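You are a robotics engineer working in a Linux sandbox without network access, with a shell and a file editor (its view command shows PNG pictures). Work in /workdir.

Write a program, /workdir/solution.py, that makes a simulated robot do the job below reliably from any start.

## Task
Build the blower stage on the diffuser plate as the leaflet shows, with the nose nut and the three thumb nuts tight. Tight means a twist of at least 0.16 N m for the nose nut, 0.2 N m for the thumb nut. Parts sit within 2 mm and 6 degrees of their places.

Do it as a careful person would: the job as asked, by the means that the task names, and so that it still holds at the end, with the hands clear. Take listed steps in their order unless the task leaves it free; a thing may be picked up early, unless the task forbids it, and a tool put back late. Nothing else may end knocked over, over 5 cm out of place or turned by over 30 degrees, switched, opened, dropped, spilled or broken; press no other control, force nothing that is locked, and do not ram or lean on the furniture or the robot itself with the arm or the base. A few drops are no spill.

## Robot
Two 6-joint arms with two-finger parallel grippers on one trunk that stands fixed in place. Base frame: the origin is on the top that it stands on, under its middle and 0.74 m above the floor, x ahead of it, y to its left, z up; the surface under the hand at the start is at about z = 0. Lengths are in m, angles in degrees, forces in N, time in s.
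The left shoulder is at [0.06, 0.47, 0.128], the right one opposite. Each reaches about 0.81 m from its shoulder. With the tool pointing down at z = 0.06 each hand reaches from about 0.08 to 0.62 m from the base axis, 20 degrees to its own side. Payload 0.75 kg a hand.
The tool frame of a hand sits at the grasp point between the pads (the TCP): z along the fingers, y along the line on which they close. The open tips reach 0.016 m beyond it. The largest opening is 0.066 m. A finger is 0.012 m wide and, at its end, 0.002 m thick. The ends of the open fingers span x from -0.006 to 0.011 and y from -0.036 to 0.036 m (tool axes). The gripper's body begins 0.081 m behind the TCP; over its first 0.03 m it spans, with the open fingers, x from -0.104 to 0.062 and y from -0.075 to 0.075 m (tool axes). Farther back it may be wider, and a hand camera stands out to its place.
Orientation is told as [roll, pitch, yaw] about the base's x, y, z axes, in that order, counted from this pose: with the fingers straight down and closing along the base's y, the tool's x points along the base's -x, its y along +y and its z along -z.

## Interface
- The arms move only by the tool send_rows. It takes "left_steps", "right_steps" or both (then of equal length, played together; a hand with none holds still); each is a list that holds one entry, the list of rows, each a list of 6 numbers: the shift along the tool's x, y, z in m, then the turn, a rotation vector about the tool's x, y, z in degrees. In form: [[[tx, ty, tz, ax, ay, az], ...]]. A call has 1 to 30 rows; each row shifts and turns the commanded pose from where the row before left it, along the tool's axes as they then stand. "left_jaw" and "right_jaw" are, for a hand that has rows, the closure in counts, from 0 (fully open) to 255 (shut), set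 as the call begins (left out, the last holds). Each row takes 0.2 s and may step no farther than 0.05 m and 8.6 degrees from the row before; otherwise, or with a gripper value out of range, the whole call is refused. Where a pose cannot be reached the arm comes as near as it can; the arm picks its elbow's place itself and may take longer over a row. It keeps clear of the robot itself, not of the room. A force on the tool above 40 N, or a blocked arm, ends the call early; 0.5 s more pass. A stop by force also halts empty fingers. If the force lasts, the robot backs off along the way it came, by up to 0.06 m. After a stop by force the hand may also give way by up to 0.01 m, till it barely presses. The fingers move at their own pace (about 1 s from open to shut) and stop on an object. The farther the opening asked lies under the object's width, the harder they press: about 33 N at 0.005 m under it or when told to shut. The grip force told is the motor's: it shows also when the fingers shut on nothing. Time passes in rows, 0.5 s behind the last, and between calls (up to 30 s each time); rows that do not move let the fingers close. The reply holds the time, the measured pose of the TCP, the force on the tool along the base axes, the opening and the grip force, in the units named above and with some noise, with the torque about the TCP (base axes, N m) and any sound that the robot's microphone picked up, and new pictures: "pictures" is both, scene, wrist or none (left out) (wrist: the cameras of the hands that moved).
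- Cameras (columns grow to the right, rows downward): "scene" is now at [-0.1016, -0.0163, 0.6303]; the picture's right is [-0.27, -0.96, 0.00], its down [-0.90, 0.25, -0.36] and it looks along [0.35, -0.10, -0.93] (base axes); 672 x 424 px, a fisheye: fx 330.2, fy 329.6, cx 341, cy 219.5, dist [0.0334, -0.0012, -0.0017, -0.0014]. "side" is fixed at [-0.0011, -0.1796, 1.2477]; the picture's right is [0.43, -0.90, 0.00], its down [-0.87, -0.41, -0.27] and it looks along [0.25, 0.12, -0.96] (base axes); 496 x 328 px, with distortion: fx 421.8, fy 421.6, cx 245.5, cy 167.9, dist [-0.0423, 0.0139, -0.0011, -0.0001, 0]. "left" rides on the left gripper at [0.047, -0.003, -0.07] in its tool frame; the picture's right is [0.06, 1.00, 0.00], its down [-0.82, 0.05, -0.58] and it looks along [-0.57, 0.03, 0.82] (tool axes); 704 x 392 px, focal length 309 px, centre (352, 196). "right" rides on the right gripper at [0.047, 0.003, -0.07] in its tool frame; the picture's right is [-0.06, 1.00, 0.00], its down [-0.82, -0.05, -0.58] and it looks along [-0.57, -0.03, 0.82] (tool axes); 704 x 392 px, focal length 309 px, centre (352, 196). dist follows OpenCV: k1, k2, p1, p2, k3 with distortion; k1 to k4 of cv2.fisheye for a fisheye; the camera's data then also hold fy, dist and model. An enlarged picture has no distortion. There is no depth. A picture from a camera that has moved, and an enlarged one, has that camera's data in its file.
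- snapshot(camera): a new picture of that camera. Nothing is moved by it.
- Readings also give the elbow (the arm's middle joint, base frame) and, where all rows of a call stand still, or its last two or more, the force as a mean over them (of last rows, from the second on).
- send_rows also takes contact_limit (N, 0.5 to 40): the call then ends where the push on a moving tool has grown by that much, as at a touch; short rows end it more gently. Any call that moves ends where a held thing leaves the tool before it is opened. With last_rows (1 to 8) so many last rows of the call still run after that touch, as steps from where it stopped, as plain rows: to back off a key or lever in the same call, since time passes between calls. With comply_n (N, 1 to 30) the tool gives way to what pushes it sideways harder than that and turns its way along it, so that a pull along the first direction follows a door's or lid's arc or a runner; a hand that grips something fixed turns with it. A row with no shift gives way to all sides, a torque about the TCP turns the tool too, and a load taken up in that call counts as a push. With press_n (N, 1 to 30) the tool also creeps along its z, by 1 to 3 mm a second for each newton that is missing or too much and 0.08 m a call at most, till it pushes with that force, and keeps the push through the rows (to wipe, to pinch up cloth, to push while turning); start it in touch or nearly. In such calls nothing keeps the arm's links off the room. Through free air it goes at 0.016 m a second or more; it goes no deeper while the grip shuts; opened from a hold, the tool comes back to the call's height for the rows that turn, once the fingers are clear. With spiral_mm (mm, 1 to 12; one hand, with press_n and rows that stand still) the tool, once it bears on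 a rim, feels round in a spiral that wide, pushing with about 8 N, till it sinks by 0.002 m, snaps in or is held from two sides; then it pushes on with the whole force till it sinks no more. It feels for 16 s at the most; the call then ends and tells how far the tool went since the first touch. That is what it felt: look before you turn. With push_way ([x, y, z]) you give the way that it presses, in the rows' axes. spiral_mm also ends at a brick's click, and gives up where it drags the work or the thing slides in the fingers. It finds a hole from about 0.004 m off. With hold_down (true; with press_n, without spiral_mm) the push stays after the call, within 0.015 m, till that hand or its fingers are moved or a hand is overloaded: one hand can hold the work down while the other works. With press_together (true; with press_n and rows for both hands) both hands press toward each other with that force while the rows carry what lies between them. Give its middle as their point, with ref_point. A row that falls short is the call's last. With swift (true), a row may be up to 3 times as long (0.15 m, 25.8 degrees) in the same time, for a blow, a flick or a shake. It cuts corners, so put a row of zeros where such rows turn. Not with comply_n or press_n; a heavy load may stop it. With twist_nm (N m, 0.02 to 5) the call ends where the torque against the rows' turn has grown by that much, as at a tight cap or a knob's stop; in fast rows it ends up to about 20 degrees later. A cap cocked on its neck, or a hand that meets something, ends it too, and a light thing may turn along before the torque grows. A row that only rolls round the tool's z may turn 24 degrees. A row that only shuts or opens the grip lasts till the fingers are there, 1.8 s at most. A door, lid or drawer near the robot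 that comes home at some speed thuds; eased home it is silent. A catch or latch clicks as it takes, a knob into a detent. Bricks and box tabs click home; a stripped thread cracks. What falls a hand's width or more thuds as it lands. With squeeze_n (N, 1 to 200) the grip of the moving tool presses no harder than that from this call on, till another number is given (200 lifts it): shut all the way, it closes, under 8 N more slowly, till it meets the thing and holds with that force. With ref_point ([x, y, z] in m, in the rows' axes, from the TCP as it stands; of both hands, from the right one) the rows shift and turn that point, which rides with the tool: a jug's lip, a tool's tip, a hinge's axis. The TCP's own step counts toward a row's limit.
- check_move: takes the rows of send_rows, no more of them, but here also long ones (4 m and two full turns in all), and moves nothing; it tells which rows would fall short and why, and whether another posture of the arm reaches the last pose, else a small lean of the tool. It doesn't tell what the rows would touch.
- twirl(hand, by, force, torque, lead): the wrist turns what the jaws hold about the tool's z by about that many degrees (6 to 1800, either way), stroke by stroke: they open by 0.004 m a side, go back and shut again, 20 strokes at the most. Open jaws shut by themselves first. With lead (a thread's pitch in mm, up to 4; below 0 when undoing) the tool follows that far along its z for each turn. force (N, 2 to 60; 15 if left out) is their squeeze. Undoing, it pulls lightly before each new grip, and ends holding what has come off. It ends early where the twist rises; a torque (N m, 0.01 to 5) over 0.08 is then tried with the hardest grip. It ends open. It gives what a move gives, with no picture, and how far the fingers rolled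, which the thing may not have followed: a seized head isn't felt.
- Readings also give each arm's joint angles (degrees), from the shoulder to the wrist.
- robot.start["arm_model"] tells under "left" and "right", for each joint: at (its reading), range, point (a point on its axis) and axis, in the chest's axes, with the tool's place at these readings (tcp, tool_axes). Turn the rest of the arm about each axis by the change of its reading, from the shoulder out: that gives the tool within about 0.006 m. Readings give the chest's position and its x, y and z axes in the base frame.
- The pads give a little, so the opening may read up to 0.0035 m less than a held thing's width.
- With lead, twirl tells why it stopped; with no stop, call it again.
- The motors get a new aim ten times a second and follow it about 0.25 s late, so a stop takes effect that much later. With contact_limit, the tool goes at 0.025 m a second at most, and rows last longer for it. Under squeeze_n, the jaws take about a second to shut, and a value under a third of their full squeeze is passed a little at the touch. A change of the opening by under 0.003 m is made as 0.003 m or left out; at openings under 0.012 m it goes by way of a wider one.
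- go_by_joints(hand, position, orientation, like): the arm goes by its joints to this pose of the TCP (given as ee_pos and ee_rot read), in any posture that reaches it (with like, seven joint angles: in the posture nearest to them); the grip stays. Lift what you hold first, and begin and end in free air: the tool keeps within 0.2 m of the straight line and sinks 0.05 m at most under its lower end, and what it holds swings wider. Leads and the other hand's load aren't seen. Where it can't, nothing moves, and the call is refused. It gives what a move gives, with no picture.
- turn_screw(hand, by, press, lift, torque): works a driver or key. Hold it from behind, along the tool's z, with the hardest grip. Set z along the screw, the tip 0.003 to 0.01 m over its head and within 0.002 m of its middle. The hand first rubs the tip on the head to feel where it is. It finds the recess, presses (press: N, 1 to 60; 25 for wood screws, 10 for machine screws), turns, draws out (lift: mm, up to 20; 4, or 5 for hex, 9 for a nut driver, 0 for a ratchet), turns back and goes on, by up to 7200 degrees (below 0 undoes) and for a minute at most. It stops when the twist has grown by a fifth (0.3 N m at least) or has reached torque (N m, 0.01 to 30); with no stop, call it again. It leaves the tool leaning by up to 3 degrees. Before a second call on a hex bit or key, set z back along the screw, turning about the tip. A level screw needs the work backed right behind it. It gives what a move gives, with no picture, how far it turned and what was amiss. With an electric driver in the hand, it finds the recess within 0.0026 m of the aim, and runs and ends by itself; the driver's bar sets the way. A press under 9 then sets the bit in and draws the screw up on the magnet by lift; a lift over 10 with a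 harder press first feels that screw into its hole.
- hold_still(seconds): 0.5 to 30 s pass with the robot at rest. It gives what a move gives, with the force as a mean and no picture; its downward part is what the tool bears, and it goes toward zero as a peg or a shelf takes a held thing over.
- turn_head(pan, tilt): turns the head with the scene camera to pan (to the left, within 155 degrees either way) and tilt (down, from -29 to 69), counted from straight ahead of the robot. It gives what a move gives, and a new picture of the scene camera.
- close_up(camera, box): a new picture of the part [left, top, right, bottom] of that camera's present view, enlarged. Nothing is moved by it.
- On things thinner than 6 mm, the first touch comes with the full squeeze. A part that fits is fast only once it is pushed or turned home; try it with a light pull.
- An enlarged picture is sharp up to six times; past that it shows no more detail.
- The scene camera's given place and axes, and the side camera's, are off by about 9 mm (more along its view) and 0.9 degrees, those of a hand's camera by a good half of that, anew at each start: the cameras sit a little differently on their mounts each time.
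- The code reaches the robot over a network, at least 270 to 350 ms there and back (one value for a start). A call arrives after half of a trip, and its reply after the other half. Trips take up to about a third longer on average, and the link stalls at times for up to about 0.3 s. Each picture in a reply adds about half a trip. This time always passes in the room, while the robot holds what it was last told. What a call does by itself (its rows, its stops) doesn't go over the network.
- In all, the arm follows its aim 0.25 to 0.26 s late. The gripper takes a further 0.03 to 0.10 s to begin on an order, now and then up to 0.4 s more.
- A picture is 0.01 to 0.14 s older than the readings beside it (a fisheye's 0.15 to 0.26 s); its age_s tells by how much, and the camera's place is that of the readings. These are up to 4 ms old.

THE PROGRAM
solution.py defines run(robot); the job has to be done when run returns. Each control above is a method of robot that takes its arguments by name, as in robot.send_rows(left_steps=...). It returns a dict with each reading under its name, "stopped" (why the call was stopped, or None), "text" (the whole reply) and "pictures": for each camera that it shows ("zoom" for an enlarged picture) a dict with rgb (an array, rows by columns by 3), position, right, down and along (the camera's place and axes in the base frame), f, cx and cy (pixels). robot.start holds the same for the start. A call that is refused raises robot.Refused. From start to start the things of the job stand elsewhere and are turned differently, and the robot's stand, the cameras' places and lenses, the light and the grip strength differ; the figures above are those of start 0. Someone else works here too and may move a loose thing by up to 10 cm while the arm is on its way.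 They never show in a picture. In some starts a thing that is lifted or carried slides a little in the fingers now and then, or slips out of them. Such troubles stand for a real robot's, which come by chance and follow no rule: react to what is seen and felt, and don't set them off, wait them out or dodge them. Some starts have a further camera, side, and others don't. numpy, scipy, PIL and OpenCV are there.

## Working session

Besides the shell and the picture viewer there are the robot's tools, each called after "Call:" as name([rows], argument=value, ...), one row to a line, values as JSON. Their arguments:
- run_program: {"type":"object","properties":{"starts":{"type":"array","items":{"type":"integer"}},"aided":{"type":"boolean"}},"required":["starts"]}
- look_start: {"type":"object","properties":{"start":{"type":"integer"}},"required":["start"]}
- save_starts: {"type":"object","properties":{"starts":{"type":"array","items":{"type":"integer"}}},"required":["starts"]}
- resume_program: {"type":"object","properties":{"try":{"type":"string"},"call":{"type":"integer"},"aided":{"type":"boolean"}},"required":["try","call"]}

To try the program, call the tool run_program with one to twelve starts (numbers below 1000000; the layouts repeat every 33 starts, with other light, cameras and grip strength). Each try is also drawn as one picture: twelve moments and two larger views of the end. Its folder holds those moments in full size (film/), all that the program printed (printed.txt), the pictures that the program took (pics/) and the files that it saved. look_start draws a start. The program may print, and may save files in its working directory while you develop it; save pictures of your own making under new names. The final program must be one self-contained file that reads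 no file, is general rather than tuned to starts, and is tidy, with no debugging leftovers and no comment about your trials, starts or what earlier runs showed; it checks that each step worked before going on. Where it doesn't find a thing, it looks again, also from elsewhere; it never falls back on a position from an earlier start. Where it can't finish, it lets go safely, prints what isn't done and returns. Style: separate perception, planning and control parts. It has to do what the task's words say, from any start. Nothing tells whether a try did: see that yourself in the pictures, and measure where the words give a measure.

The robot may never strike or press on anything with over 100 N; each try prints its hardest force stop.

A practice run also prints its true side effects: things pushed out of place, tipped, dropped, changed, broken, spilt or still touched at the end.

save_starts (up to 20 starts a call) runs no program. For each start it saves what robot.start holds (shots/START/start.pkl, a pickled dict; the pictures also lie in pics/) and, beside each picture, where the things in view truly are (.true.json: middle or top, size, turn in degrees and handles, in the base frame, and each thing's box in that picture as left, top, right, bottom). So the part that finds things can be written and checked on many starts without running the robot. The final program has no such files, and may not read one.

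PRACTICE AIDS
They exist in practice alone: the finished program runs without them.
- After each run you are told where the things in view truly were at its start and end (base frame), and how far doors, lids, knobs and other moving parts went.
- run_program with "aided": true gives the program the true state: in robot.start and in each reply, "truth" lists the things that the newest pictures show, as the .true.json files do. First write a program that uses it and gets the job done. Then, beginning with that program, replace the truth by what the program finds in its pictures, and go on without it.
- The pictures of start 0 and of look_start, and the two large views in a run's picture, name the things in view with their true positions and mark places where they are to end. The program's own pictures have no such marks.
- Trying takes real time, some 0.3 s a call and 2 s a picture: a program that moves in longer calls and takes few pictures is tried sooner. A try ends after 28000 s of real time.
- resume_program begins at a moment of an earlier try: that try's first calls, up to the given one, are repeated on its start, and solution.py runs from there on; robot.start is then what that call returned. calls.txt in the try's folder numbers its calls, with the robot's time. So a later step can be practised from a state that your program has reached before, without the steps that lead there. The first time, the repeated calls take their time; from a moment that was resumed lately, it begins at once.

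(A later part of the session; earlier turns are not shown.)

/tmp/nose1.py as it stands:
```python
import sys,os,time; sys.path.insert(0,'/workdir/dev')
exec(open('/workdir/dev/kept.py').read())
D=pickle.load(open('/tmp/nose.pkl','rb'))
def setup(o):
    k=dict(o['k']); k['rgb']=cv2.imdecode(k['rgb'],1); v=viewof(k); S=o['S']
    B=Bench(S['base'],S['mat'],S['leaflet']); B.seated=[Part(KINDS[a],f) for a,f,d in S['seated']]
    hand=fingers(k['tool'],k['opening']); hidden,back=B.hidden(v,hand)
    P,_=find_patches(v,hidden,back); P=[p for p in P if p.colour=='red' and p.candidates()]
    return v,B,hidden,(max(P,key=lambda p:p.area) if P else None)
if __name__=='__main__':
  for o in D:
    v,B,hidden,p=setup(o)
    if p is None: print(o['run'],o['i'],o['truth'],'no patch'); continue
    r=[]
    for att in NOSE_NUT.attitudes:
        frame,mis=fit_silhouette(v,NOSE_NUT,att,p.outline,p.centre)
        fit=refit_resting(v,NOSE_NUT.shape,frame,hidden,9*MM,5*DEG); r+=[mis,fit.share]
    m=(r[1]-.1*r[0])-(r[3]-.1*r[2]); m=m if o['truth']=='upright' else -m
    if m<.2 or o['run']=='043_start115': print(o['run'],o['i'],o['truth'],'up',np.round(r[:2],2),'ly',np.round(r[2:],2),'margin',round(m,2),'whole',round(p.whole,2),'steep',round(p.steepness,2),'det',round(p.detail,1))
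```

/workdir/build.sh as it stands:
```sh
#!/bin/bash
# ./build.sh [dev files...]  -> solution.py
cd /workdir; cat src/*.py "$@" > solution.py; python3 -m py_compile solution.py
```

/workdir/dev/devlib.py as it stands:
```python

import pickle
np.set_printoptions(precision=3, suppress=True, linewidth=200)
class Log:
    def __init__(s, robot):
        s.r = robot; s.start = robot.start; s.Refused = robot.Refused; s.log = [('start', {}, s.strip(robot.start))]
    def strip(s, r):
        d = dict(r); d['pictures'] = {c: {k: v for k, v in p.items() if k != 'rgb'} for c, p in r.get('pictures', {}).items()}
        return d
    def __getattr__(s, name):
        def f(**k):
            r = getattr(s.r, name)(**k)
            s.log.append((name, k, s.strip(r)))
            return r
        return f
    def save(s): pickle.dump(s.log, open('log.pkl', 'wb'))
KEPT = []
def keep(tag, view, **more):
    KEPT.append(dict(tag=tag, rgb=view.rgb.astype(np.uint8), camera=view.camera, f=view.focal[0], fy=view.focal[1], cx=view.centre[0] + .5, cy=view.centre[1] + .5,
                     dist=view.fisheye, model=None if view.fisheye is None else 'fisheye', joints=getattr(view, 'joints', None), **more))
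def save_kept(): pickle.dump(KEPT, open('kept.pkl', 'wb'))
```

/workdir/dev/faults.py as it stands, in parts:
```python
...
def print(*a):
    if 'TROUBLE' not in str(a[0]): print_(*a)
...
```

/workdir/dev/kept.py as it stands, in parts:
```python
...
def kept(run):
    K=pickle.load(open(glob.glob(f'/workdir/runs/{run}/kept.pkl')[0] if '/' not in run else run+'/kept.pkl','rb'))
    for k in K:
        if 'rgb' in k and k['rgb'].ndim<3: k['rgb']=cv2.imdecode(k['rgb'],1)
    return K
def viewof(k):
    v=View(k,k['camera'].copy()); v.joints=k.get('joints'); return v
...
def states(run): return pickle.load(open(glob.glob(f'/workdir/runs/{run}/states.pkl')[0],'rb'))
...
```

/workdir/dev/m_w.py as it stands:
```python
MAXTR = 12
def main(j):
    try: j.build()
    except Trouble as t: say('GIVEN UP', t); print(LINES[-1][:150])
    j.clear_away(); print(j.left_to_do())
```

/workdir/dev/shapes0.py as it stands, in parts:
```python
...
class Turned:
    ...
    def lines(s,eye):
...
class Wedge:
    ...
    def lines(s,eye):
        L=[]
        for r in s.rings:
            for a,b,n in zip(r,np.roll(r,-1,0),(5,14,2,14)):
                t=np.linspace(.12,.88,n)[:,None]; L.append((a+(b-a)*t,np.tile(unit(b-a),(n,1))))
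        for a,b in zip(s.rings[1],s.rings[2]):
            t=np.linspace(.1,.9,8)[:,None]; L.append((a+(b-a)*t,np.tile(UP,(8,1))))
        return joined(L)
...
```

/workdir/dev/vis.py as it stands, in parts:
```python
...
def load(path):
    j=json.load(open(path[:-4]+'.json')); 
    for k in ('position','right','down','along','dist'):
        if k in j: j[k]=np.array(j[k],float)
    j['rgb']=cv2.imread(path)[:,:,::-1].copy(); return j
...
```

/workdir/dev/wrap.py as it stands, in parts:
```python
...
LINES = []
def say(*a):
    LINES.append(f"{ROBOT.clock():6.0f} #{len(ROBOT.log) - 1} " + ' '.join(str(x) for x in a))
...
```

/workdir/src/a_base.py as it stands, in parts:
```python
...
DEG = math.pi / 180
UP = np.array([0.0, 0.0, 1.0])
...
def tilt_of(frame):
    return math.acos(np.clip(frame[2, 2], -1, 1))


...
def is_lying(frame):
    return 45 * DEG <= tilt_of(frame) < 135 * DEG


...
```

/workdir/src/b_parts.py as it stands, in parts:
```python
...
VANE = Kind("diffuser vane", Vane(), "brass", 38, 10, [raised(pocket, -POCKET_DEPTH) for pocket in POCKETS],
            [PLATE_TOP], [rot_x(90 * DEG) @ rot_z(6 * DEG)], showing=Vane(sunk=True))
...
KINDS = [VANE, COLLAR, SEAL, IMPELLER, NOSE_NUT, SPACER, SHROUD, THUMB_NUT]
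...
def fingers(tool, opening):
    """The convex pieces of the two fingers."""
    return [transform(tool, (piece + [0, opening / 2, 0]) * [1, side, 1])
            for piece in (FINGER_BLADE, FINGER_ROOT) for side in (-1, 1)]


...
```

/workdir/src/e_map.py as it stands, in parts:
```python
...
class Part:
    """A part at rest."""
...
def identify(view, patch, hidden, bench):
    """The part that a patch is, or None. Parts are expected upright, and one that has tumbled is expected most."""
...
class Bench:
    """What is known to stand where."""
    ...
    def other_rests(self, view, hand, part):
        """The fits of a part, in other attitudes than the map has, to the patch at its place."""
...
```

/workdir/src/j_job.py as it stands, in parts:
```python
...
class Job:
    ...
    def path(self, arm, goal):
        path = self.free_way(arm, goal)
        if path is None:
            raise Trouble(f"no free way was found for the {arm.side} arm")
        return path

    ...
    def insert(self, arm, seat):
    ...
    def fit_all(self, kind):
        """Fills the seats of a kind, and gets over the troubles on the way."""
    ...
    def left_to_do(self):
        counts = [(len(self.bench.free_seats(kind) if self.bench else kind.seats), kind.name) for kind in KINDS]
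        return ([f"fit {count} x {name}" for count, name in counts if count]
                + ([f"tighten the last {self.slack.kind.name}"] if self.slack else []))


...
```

```bash
cd /workdir && cat > /tmp/tr.py <<'E'
import sys,os,re,time; sys.path.insert(0,'/workdir/dev')
exec(open('/workdir/dev/kept.py').read())
n=0; M={}; t0=time.time()
for d in sorted(glob.glob('/workdir/runs/04[23]_start*')+glob.glob('/workdir/runs/038_start*')):
    run=os.path.basename(d); St=states(run)
    if not St: continue
    K=pickle.load(open(d+'/kept.pkl','rb')); S=St[0][1]
    for l in open(d+'/lines.txt'):
        if '  confirm' not in l: continue
        i=int(l.split(' v ')[-1])
        while not any(f[0]=='rest' for f in K[i].get('fits',[])[-2:]) or len(K[i]['fits'])<2 or K[i]['f']>320: i-=1
        k=dict(K[i]); k['rgb']=cv2.imdecode(k['rgb'],1); v=viewof(k)
        fs=k['fits']; kind=KINDS[fs[-1][1]]
        two=fs[-3:-1] if kind is VANE or is_lying(fs[-1][2]) else fs[-2:]
        f=max(two,key=lambda f:f[3]); part=Part(kind,f[2])
        B=Bench(S['base'],S['mat'],S['leaflet'])
        r=B.other_rests(v,fingers(k['tool'],k['opening']),part); n+=1
        if r:
            b=max(r,key=lambda x:x.share); M.setdefault(kind.name,[]).append(b.share-f[3])
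            if b.share>max(.35,f[3]): print(run,i,kind.name,'tilt',round(tilt_of(f[2])/DEG),round(f[3],2),'rival',round(tilt_of(b.frame)/DEG),round(b.share,2))
print(n,time.time()-t0,{k:(len(v),np.percentile(v,[50,90]).round(2)) for k,v in M.items()})
E
python3 /tmp/tr.py; python3 - <<'E'
exec(open('/tmp/nose1.py').read().split("if __name__")[0])
for o in D:
    v,B,hidden,p=setup(o)
    if p is None: continue
    r=identify(v,p,hidden,B); t=r and round(tilt_of(r.frame)/DEG)
    if o['run']=='043_start115' or t not in (0,90): print(o['run'],o['i'],o['truth'],t)
E
```

```text
043_start115 94 nose nut tilt 0 0.46 rival 107 0.77
043_start115 95 nose nut tilt 0 0.39 rival 107 0.78
043_start115 96 nose nut tilt 0 0.64 rival 107 0.77
043_start115 97 nose nut tilt 0 0.57 rival 107 0.8
043_start115 98 nose nut tilt 0 0.46 rival 107 0.8
043_start115 99 nose nut tilt 0 0.4 rival 107 0.64
043_start115 117 nose nut tilt 0 0.32 rival 90 0.59
043_start115 118 nose nut tilt 0 0.4 rival 90 0.56
043_start115 132 nose nut tilt 0 0.34 rival 90 0.48
043_start115 133 nose nut tilt 0 0.31 rival 90 0.49
827 109.98278665542603 {'diffuser vane': (7, array([-0.41, -0.39])), 'nose nut': (54, array([-0.34,  0.21])), 'thumb nut': (91, array([-0.3 , -0.18])), 'spacer sleeve': (7, array([-0.43, -0.37]))}
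043_start115 27 lying 90
043_start115 89 lying 90
043_start115 90 lying 107
043_start115 92 lying 107
043_start115 94 lying 107
043_start115 95 lying 107
043_start115 96 lying 107
043_start115 97 lying 107
043_start115 98 lying 107
043_start115 99 lying 107
043_start115 117 lying 90
043_start115 118 lying 90
043_start115 132 lying 90
043_start115 133 lying 90
```

```bash
cd /workdir && python3 dev/lint.py && cat dev/mkres.py dev/m_x.py; tail -12 dev/wrap.py; sed -n 360,368p runs/043_start115/calls.txt | cut -c1-150; grep -n "TROUBLE\|MOVE.*thumb" runs/042_start67/lines.txt | cut -c1-170
```

```text
stored, never read set()
unknown attrs ['CELL', 'CORNER', 'FLOOR', 'MARGINS', 'OFFSETS', 'ROOMY', 'Refused', 'SHARP', 'SIZE', 'SPREAD', 'STAGE', 'TIGHT', 'WIDE', 'as_euler', 'as_matrix', 'as_rotvec', 'cached_property', 'chain', 'check_move', 'equations', 'from_euler', 'from_iterable', 'from_matrix', 'go_by_joints', 'hold_still', 'islice', 'lru_cache', 'product', 'send_rows', 'start', 'turn_head', 'vertices', 'x']
lines 2552 long []
# usage: mkres.py run call [stateindex] -> dev/res.py with RESUME
exec(open('/workdir/dev/kept.py').read())
import base64
run,call=sys.argv[1],int(sys.argv[2]); S=states(run)
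s=S[int(sys.argv[3])][1] if len(sys.argv)>3 else [x for t,x in S if x['call']<=call][-1]
for h in s['arms']:
    aim=None
    for i,(n,k,r) in enumerate(runlog(run)[:call+1]):
        if n=='go_by_joints' and k['hand']==h: aim=told({h+'_ee_pos':k['position'],h+'_ee_rot':k['orientation']},h)
        if n=='send_rows' and h+'_steps' in k:
            for row in k[h+'_steps'][0]: aim=nudged(aim,np.r_[row[:3],np.radians(row[3:])])
    if aim is not None: s['arms'][h]['aim']=aim
open('/workdir/dev/res.py','w').write(f"import base64\nRESUME = pickle.loads(base64.b64decode({base64.b64encode(pickle.dumps(s))!r}))\n")
print([(i,t,x['call']) for i,(t,x) in enumerate(S)], 'took', s['call'])
def main(j):
    a = j.arms['right']; a.anchor(a.parking); LAST['goal'] = np.eye(4)
    for q in (np.radians([10, 44, 33, 0, 100, 0]), np.radians([10, 15, 85, 0, 80, 0])):
        a.anchor(q - [0, 4 * DEG, 0, 0, 0, 0]); a.anchor(q)
        c = q.copy()
        for k, d, n in ((1, 0.1, 24), (1, -0.25, 8), (4, 0.08, 16), (4, -0.08, 16), (1, 0, 4), (2, 0.15, 14)):
            for _ in range(n):
                c[k] += d * DEG; a.command([c], rest=0)
    snd = [l for l in rp['text'].split('\n') if not l.startswith(('left', 'right', 'chest', 'head', 'clock'))]
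    t = f"{arm.joints[5] / DEG:.0f}:{arm.twist:.2f}:{p[0]:.1f}" + (str(snd) if snd else '')
    if opening == 0 and LINES[-1].startswith('r') : LINES[-1] += ' ' + t
    elif opening == 0: LINES.append(f"r {rp['clock']:.0f} #{len(ROBOT.log) - 1} z{arm.tool[2, 3] / MM - 15.5:.1f} y{p[1]:.1f} tilt{180 - tilt_of(arm.tool) / DEG:.1f} el{arm.joints[2] / DEG:.0f} op{arm.opening / MM:.1f} {rp[s + '_grasp_force']}N " + t)
    else: LINES[-1] = ' ' + LINES[-1]
hook(Arm, 'roll', _roll)
hook(Arm, 'holds_fast', lambda r, a: say('  fast', r, [round(x[2][a.side + '_ee_pos'][2] / MM, 1) for x in ROBOT.log[-4:]]))
def _lump(r, j, kind):
    say('LUMP', kind.name, 'hint', (j.hint / MM).round(), r and ((r.frame[:3, 3] / MM).round(), 'yaw', round(yaw_of(r.frame) / DEG), 'size', (np.ptp(r.kind.shape.hull, axis=0) / MM).round(), 'tips', round(r.kind.tips / MM, 1)), 'v', LAST['v0'], len(KEPT), 'state', LAST['st'])
def _lump0(j, kind): checkpoint(j, 'stray'); STATES[-1][1].update(hint=j.hint, kind=KINDS.index(kind), v0=len(KEPT)); LAST.update(v0=len(KEPT), st=len(STATES) - 1)
hook(Job, 'find_stray', _lump, _lump0)
hook(Planner, 'retrieval', lambda m, p, part: say('RETRIEVAL', m and (m.side, 'lean', round(m.lean / DEG), 'spin', round(m.spin / DEG), 'w', round(m.width / MM), 'cost', round(m.cost, 1))))
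360 719.7 s send_rows
361 721.3 s send_rows
362 722.6 s send_rows
363 724.3 s send_rows
364 728.3 s send_rows
365 730.8 s send_rows
366 733.5 s send_rows
367 737.0 s send_rows
368 737.6 s close_up
227:  1342 #645 TROUBLE the inlet shroud did not go in
237:  1384 #670 MOVE 24 thumb nut right lean 0 spin 30 w 26 from [-170.  101.] to [-47.  81.  72.] cost 0.0
240:  1402 #680 TROUBLE the right arm was stopped: stopped in row 6 (right hand): the held thing left the tool; the commanded pose is now the measured one
247:  1540 #712 MOVE 27 thumb nut right lean 0 spin 120 w 26 from [ 115. -183.] to [-47.  81.  72.] cost 0.0
263:  1673 #778 MOVE 28 thumb nut right lean 22 spin 0 w 26 from [-130. -366.] to [  77. -160.    0.] cost 7.8
267:  1702 #793 MOVE 29 thumb nut right lean 0 spin 90 w 26 from [  75. -158.] to [-47. -81.  72.] cost 0.0
```

```bash
cd /workdir && python3 dev/mkres.py 043_start115 363 17 | tail -c 300 && cat > dev/m_r.py <<'E'
MAXTR = 8
def main(j):
    j.searches = 1; j.bench.tumbled |= set(KINDS[k] for k in TUMBLED); j.hint = HINT
    try:
        for kind in KINDS[:UPTO]: j.fit_all(kind)
    except Trouble as t: say('GIVEN UP', t); print(LINES[-1][:150])
    print(j.left_to_do())
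E
echo "TUMBLED, HINT, UPTO = [], None, 5" >> dev/res.py; ./build.sh dev/devlib.py dev/res.py dev/wrap.py dev/m_r.py; sed -n 236,246p runs/042_start67/lines.txt | cut -c1-170; python3 - <<'E'
exec(open('/workdir/dev/kept.py').read())
print([(i,t,x['call']) for i,(t,x) in enumerate(states('042_start67'))][-8:])
E
```

```text
, (22, 'search', 392), (23, 'nose nut', 392), (24, 'search', 404), (25, 'nose nut', 404), (26, 'search', 415), (27, 'nose nut', 415), (28, 'nose nut', 430), (29, 'nose nut', 552), (30, 'search', 562), (31, 'nose nut', 562), (32, 'nose nut', 641), (33, 'search', 650), (34, 'nose nut', 650)] took 363
  1384 #670   seated 0.68 [-0.7 -0.3  0.3 -0.2  0.2  0. ] v 159
  1384 #670 MOVE 24 thumb nut right lean 0 spin 30 w 26 from [-170.  101.] to [-47.  81.  72.] cost 0.0
  1392 #672   confirm [0.53, 0.53] [0.2 0.5 0.2 0.  0.  0. ] v 160
  1398 #677   picked 24.6 5.4 elbow 81
  1402 #680 TROUBLE the right arm was stopped: stopped in row 6 (right hand): the held thing left the tool; the commanded pose is now the measured one
  1410 #684   id grey 4.5 [-157.  -19.] ('spacer sleeve', 0) v 162
  1419 #687   id grey 3.6 [-103. -276.] None v 164
  1419 #687   id grey 3.6 [-143. -274.] None v 164
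  1447 #693   id grey 4.2 [ 118. -471.] None v 168
  1468 #698 searched 8 [0, 0, 0, 0, 0, 1, 0, 2]
  1540 #712 LUMP thumb nut hint [-163.  108.  132.] None v 172 182 state 26
[(24, 'thumb nut', 670), (25, 'search', 681), (26, 'stray', 698), (27, 'thumb nut', 712), (28, 'thumb nut', 778), (29, 'thumb nut', 793), (30, 'search', 859), (31, 'search', 941)]
```

Call:
resume_program(try="043_start115", call=363)

```text
start 115: the program ran to its end; ended at 948 s after 112 calls; force stops 0; side effects: none; picture: runs/044_start115/film.png
truly, at the start (base frame, m): diffuser vane middle [0.461, -0.095, 0.011], turned -94.0 degrees; diffuser vane middle [0.176, 0.15, 0.011], turned -79.0 degrees; diffuser vane middle [0.186, 0.396, 0.011], turned 160.0 degrees; diffuser vane middle [0.413, 0.375, 0.011], turned -38.0 degrees; diffuser vane middle [0.147, -0.031, 0.011], turned 27.0 degrees; diffuser vane middle [0.403, 0.32, 0.011], turned 62.0 degrees; diffuser vane middle [0.198, 0.054, 0.011], turned -6.0 degrees; diffuser vane middle [0.115, 0.044, 0.011], turned -70.0 degrees; diffuser vane middle [0.268, 0.099, 0.011], turned -34.0 degrees; shaft collar middle [0.439, 0.07, 0.005], turned -75.0 degrees; labyrinth seal middle [0.355, 0.072, 0.006], turned 21.0 degrees; stage impeller middle [0.422, 0.226, 0.023], turned -82.0 degrees; inlet shroud middle [0.508, -0.513, 0.023], turned -89.0 degrees; spacer sleeve middle [0.351, -0.361, 0.008], turned 40.0 degrees; spacer sleeve middle [0.477, -0.001, 0.008], turned -32.0 degrees; spacer sleeve middle [0.176, -0.104, 0.008], turned 92.0 degrees
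truly, at the end (base frame, m): diffuser vane middle [0.322, -0.041, 0.055], turned 135.0 degrees; diffuser vane middle [0.282, -0.046, 0.055], turned 175.0 degrees; diffuser vane middle [0.354, -0.141, 0.055], turned 15.0 degrees; diffuser vane middle [0.254, -0.077, 0.055], turned -145.0 degrees; diffuser vane middle [0.278, -0.151, 0.055], turned -65.0 degrees; diffuser vane middle [0.37, -0.103, 0.055], turned 54.0 degrees; diffuser vane middle [0.318, -0.16, 0.055], turned -25.0 degrees; diffuser vane middle [0.253, -0.119, 0.055], turned -105.0 degrees; diffuser vane middle [0.357, -0.064, 0.055], turned 95.0 degrees; labyrinth seal middle [0.31, -0.1, 0.038], turned 21.0 degrees; stage impeller middle [0.31, -0.1, 0.069], turned -26.0 degrees; inlet shroud middle [0.508, -0.513, 0.023], turned -89.0 degrees; spacer sleeve middle [0.351, -0.361, 0.008], turned 40.0 degrees; spacer sleeve middle [0.477, -0.001, 0.008], turned -32.0 degrees; spacer sleeve middle [0.176, -0.104, 0.008], turned 92.0 degrees; nose nut middle [0.31, -0.1, 0.105], turned 152.0 degrees
   733 #3 TROUBLE the nose nut is no longer where it was
['fit 3 x spacer sleeve', 'fit 1 x inlet shroud', 'fit 3 x thumb nut']
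clock 947.6 calls 113 pics 10 real 681 cpu 15 seated 13
```

```bash
cd /workdir; python3 dev/mkres.py 042_start67 681 25 | tail -c 100; echo "TUMBLED, HINT, UPTO = [7], np.array([-.163, .108, .132]), 8" >> dev/res.py; ./build.sh dev/devlib.py dev/res.py dev/wrap.py dev/m_r.py
```

```text
 (28, 'thumb nut', 778), (29, 'thumb nut', 793), (30, 'search', 859), (31, 'search', 941)] took 681
```

Call:
resume_program(try="042_start67", call=681)

```text
start 67: the program ran to its end; ended at 1928 s after 261 calls; force stops 0; side effects: none; picture: runs/045_start67/film.png
truly, at the start (base frame, m): diffuser vane middle [0.159, 0.129, 0.011], turned 115.0 degrees; diffuser vane middle [0.39, 0.185, 0.011], turned 157.0 degrees; diffuser vane middle [0.203, -0.273, 0.011], turned -135.0 degrees; diffuser vane middle [0.335, -0.288, 0.011], turned 170.0 degrees; diffuser vane middle [0.138, 0.359, 0.011], turned 85.0 degrees; diffuser vane middle [0.451, -0.113, 0.011], turned 93.0 degrees; diffuser vane middle [0.253, 0.426, 0.011], turned 24.0 degrees; diffuser vane middle [0.097, 0.123, 0.011], turned -132.0 degrees; diffuser vane middle [0.352, 0.022, 0.011], turned -1.0 degrees; shaft collar middle [0.193, 0.188, 0.005], turned 50.0 degrees; labyrinth seal middle [0.368, 0.1, 0.006], turned 41.0 degrees; stage impeller middle [0.436, 0.283, 0.023], turned -126.0 degrees; inlet shroud middle [0.441, -0.496, 0.023], turned 102.0 degrees; spacer sleeve middle [0.152, -0.38, 0.008], turned -77.0 degrees; spacer sleeve middle [0.268, -0.399, 0.008], turned -30.0 degrees; spacer sleeve middle [0.384, -0.234, 0.008], turned -124.0 degrees
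truly, at the end (base frame, m): diffuser vane middle [0.37, -0.102, 0.055], turned 54.0 degrees; diffuser vane middle [0.254, -0.077, 0.055], turned -144.0 degrees; diffuser vane middle [0.323, -0.041, 0.055], turned 135.0 degrees; diffuser vane middle [0.358, -0.063, 0.055], turned 95.0 degrees; diffuser vane middle [0.282, -0.047, 0.055], turned 175.0 degrees; diffuser vane middle [0.278, -0.151, 0.055], turned -65.0 degrees; diffuser vane middle [0.355, -0.14, 0.055], turned 15.0 degrees; labyrinth seal middle [0.31, -0.1, 0.038], turned 70.0 degrees; stage impeller middle [0.31, -0.1, 0.069], turned -67.0 degrees; inlet shroud middle [0.303, -0.089, 0.089], turned 30.0 degrees; spacer sleeve middle [0.404, -0.1, 0.058], turned -136.0 degrees; nose nut middle [0.31, -0.1, 0.105], turned -172.0 degrees; thumb nut middle [0.404, -0.1, 0.08], turned -120.0 degrees; thumb nut middle [0.263, -0.181, 0.08], turned -120.0 degrees; thumb nut middle [0.263, -0.018, 0.08], turned 73.0 degrees; leaflet middle [0.65, -0.031, 0.133], turned -88.0 degrees
  1778 #185 TROUBLE the thumb nut is no longer where it was
[]
clock 1927.4 calls 262 pics 18 real 1470 cpu 21 seated 20
```

```bash
cd /workdir && grep -n "TROUBLE\|MOVE\| id " runs/045_start67/lines.txt | cut -c1-150; rm -rf bak/src_046; cp -r src bak/src_046; ./build.sh dev/devlib.py dev/wrap.py dev/m_w.py
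```

```text
1:  1412 #4   id grey 4.5 [-157.  -19.] ('thumb nut', 180) v 1
3:  1412 #4 MOVE 1 thumb nut right lean 0 spin 120 w 26 from [ 115. -183.] to [-47.  81.  72.] cost 0.0
20:  1551 #79 MOVE 2 thumb nut right lean 22 spin 0 w 26 from [-130. -366.] to [  77. -160.    0.] cost 7.8
24:  1582 #94 MOVE 3 thumb nut right lean 0 spin 90 w 26 from [  76. -159.] to [-47. -81.  72.] cost 0.0
40:  1715 #164 MOVE 4 thumb nut right lean 22 spin 30 w 26 from [-157.  -19.] to [-102.  201.   13.] cost 26.7
45:  1762 #182 MOVE 5 thumb nut left lean 22 spin 0 w 26 from [-108.  200.] to [-192.   51.    0.] cost 10.3
46:  1778 #185   id grey 2.3 [-120.  208.] ('thumb nut', 0) v 13
47:  1778 #185 TROUBLE the thumb nut is no longer where it was
49:  1778 #185 MOVE 7 thumb nut right lean 0 spin 300 w 26 from [-119.  207.] to [94.  0. 72.] cost 2.7
```

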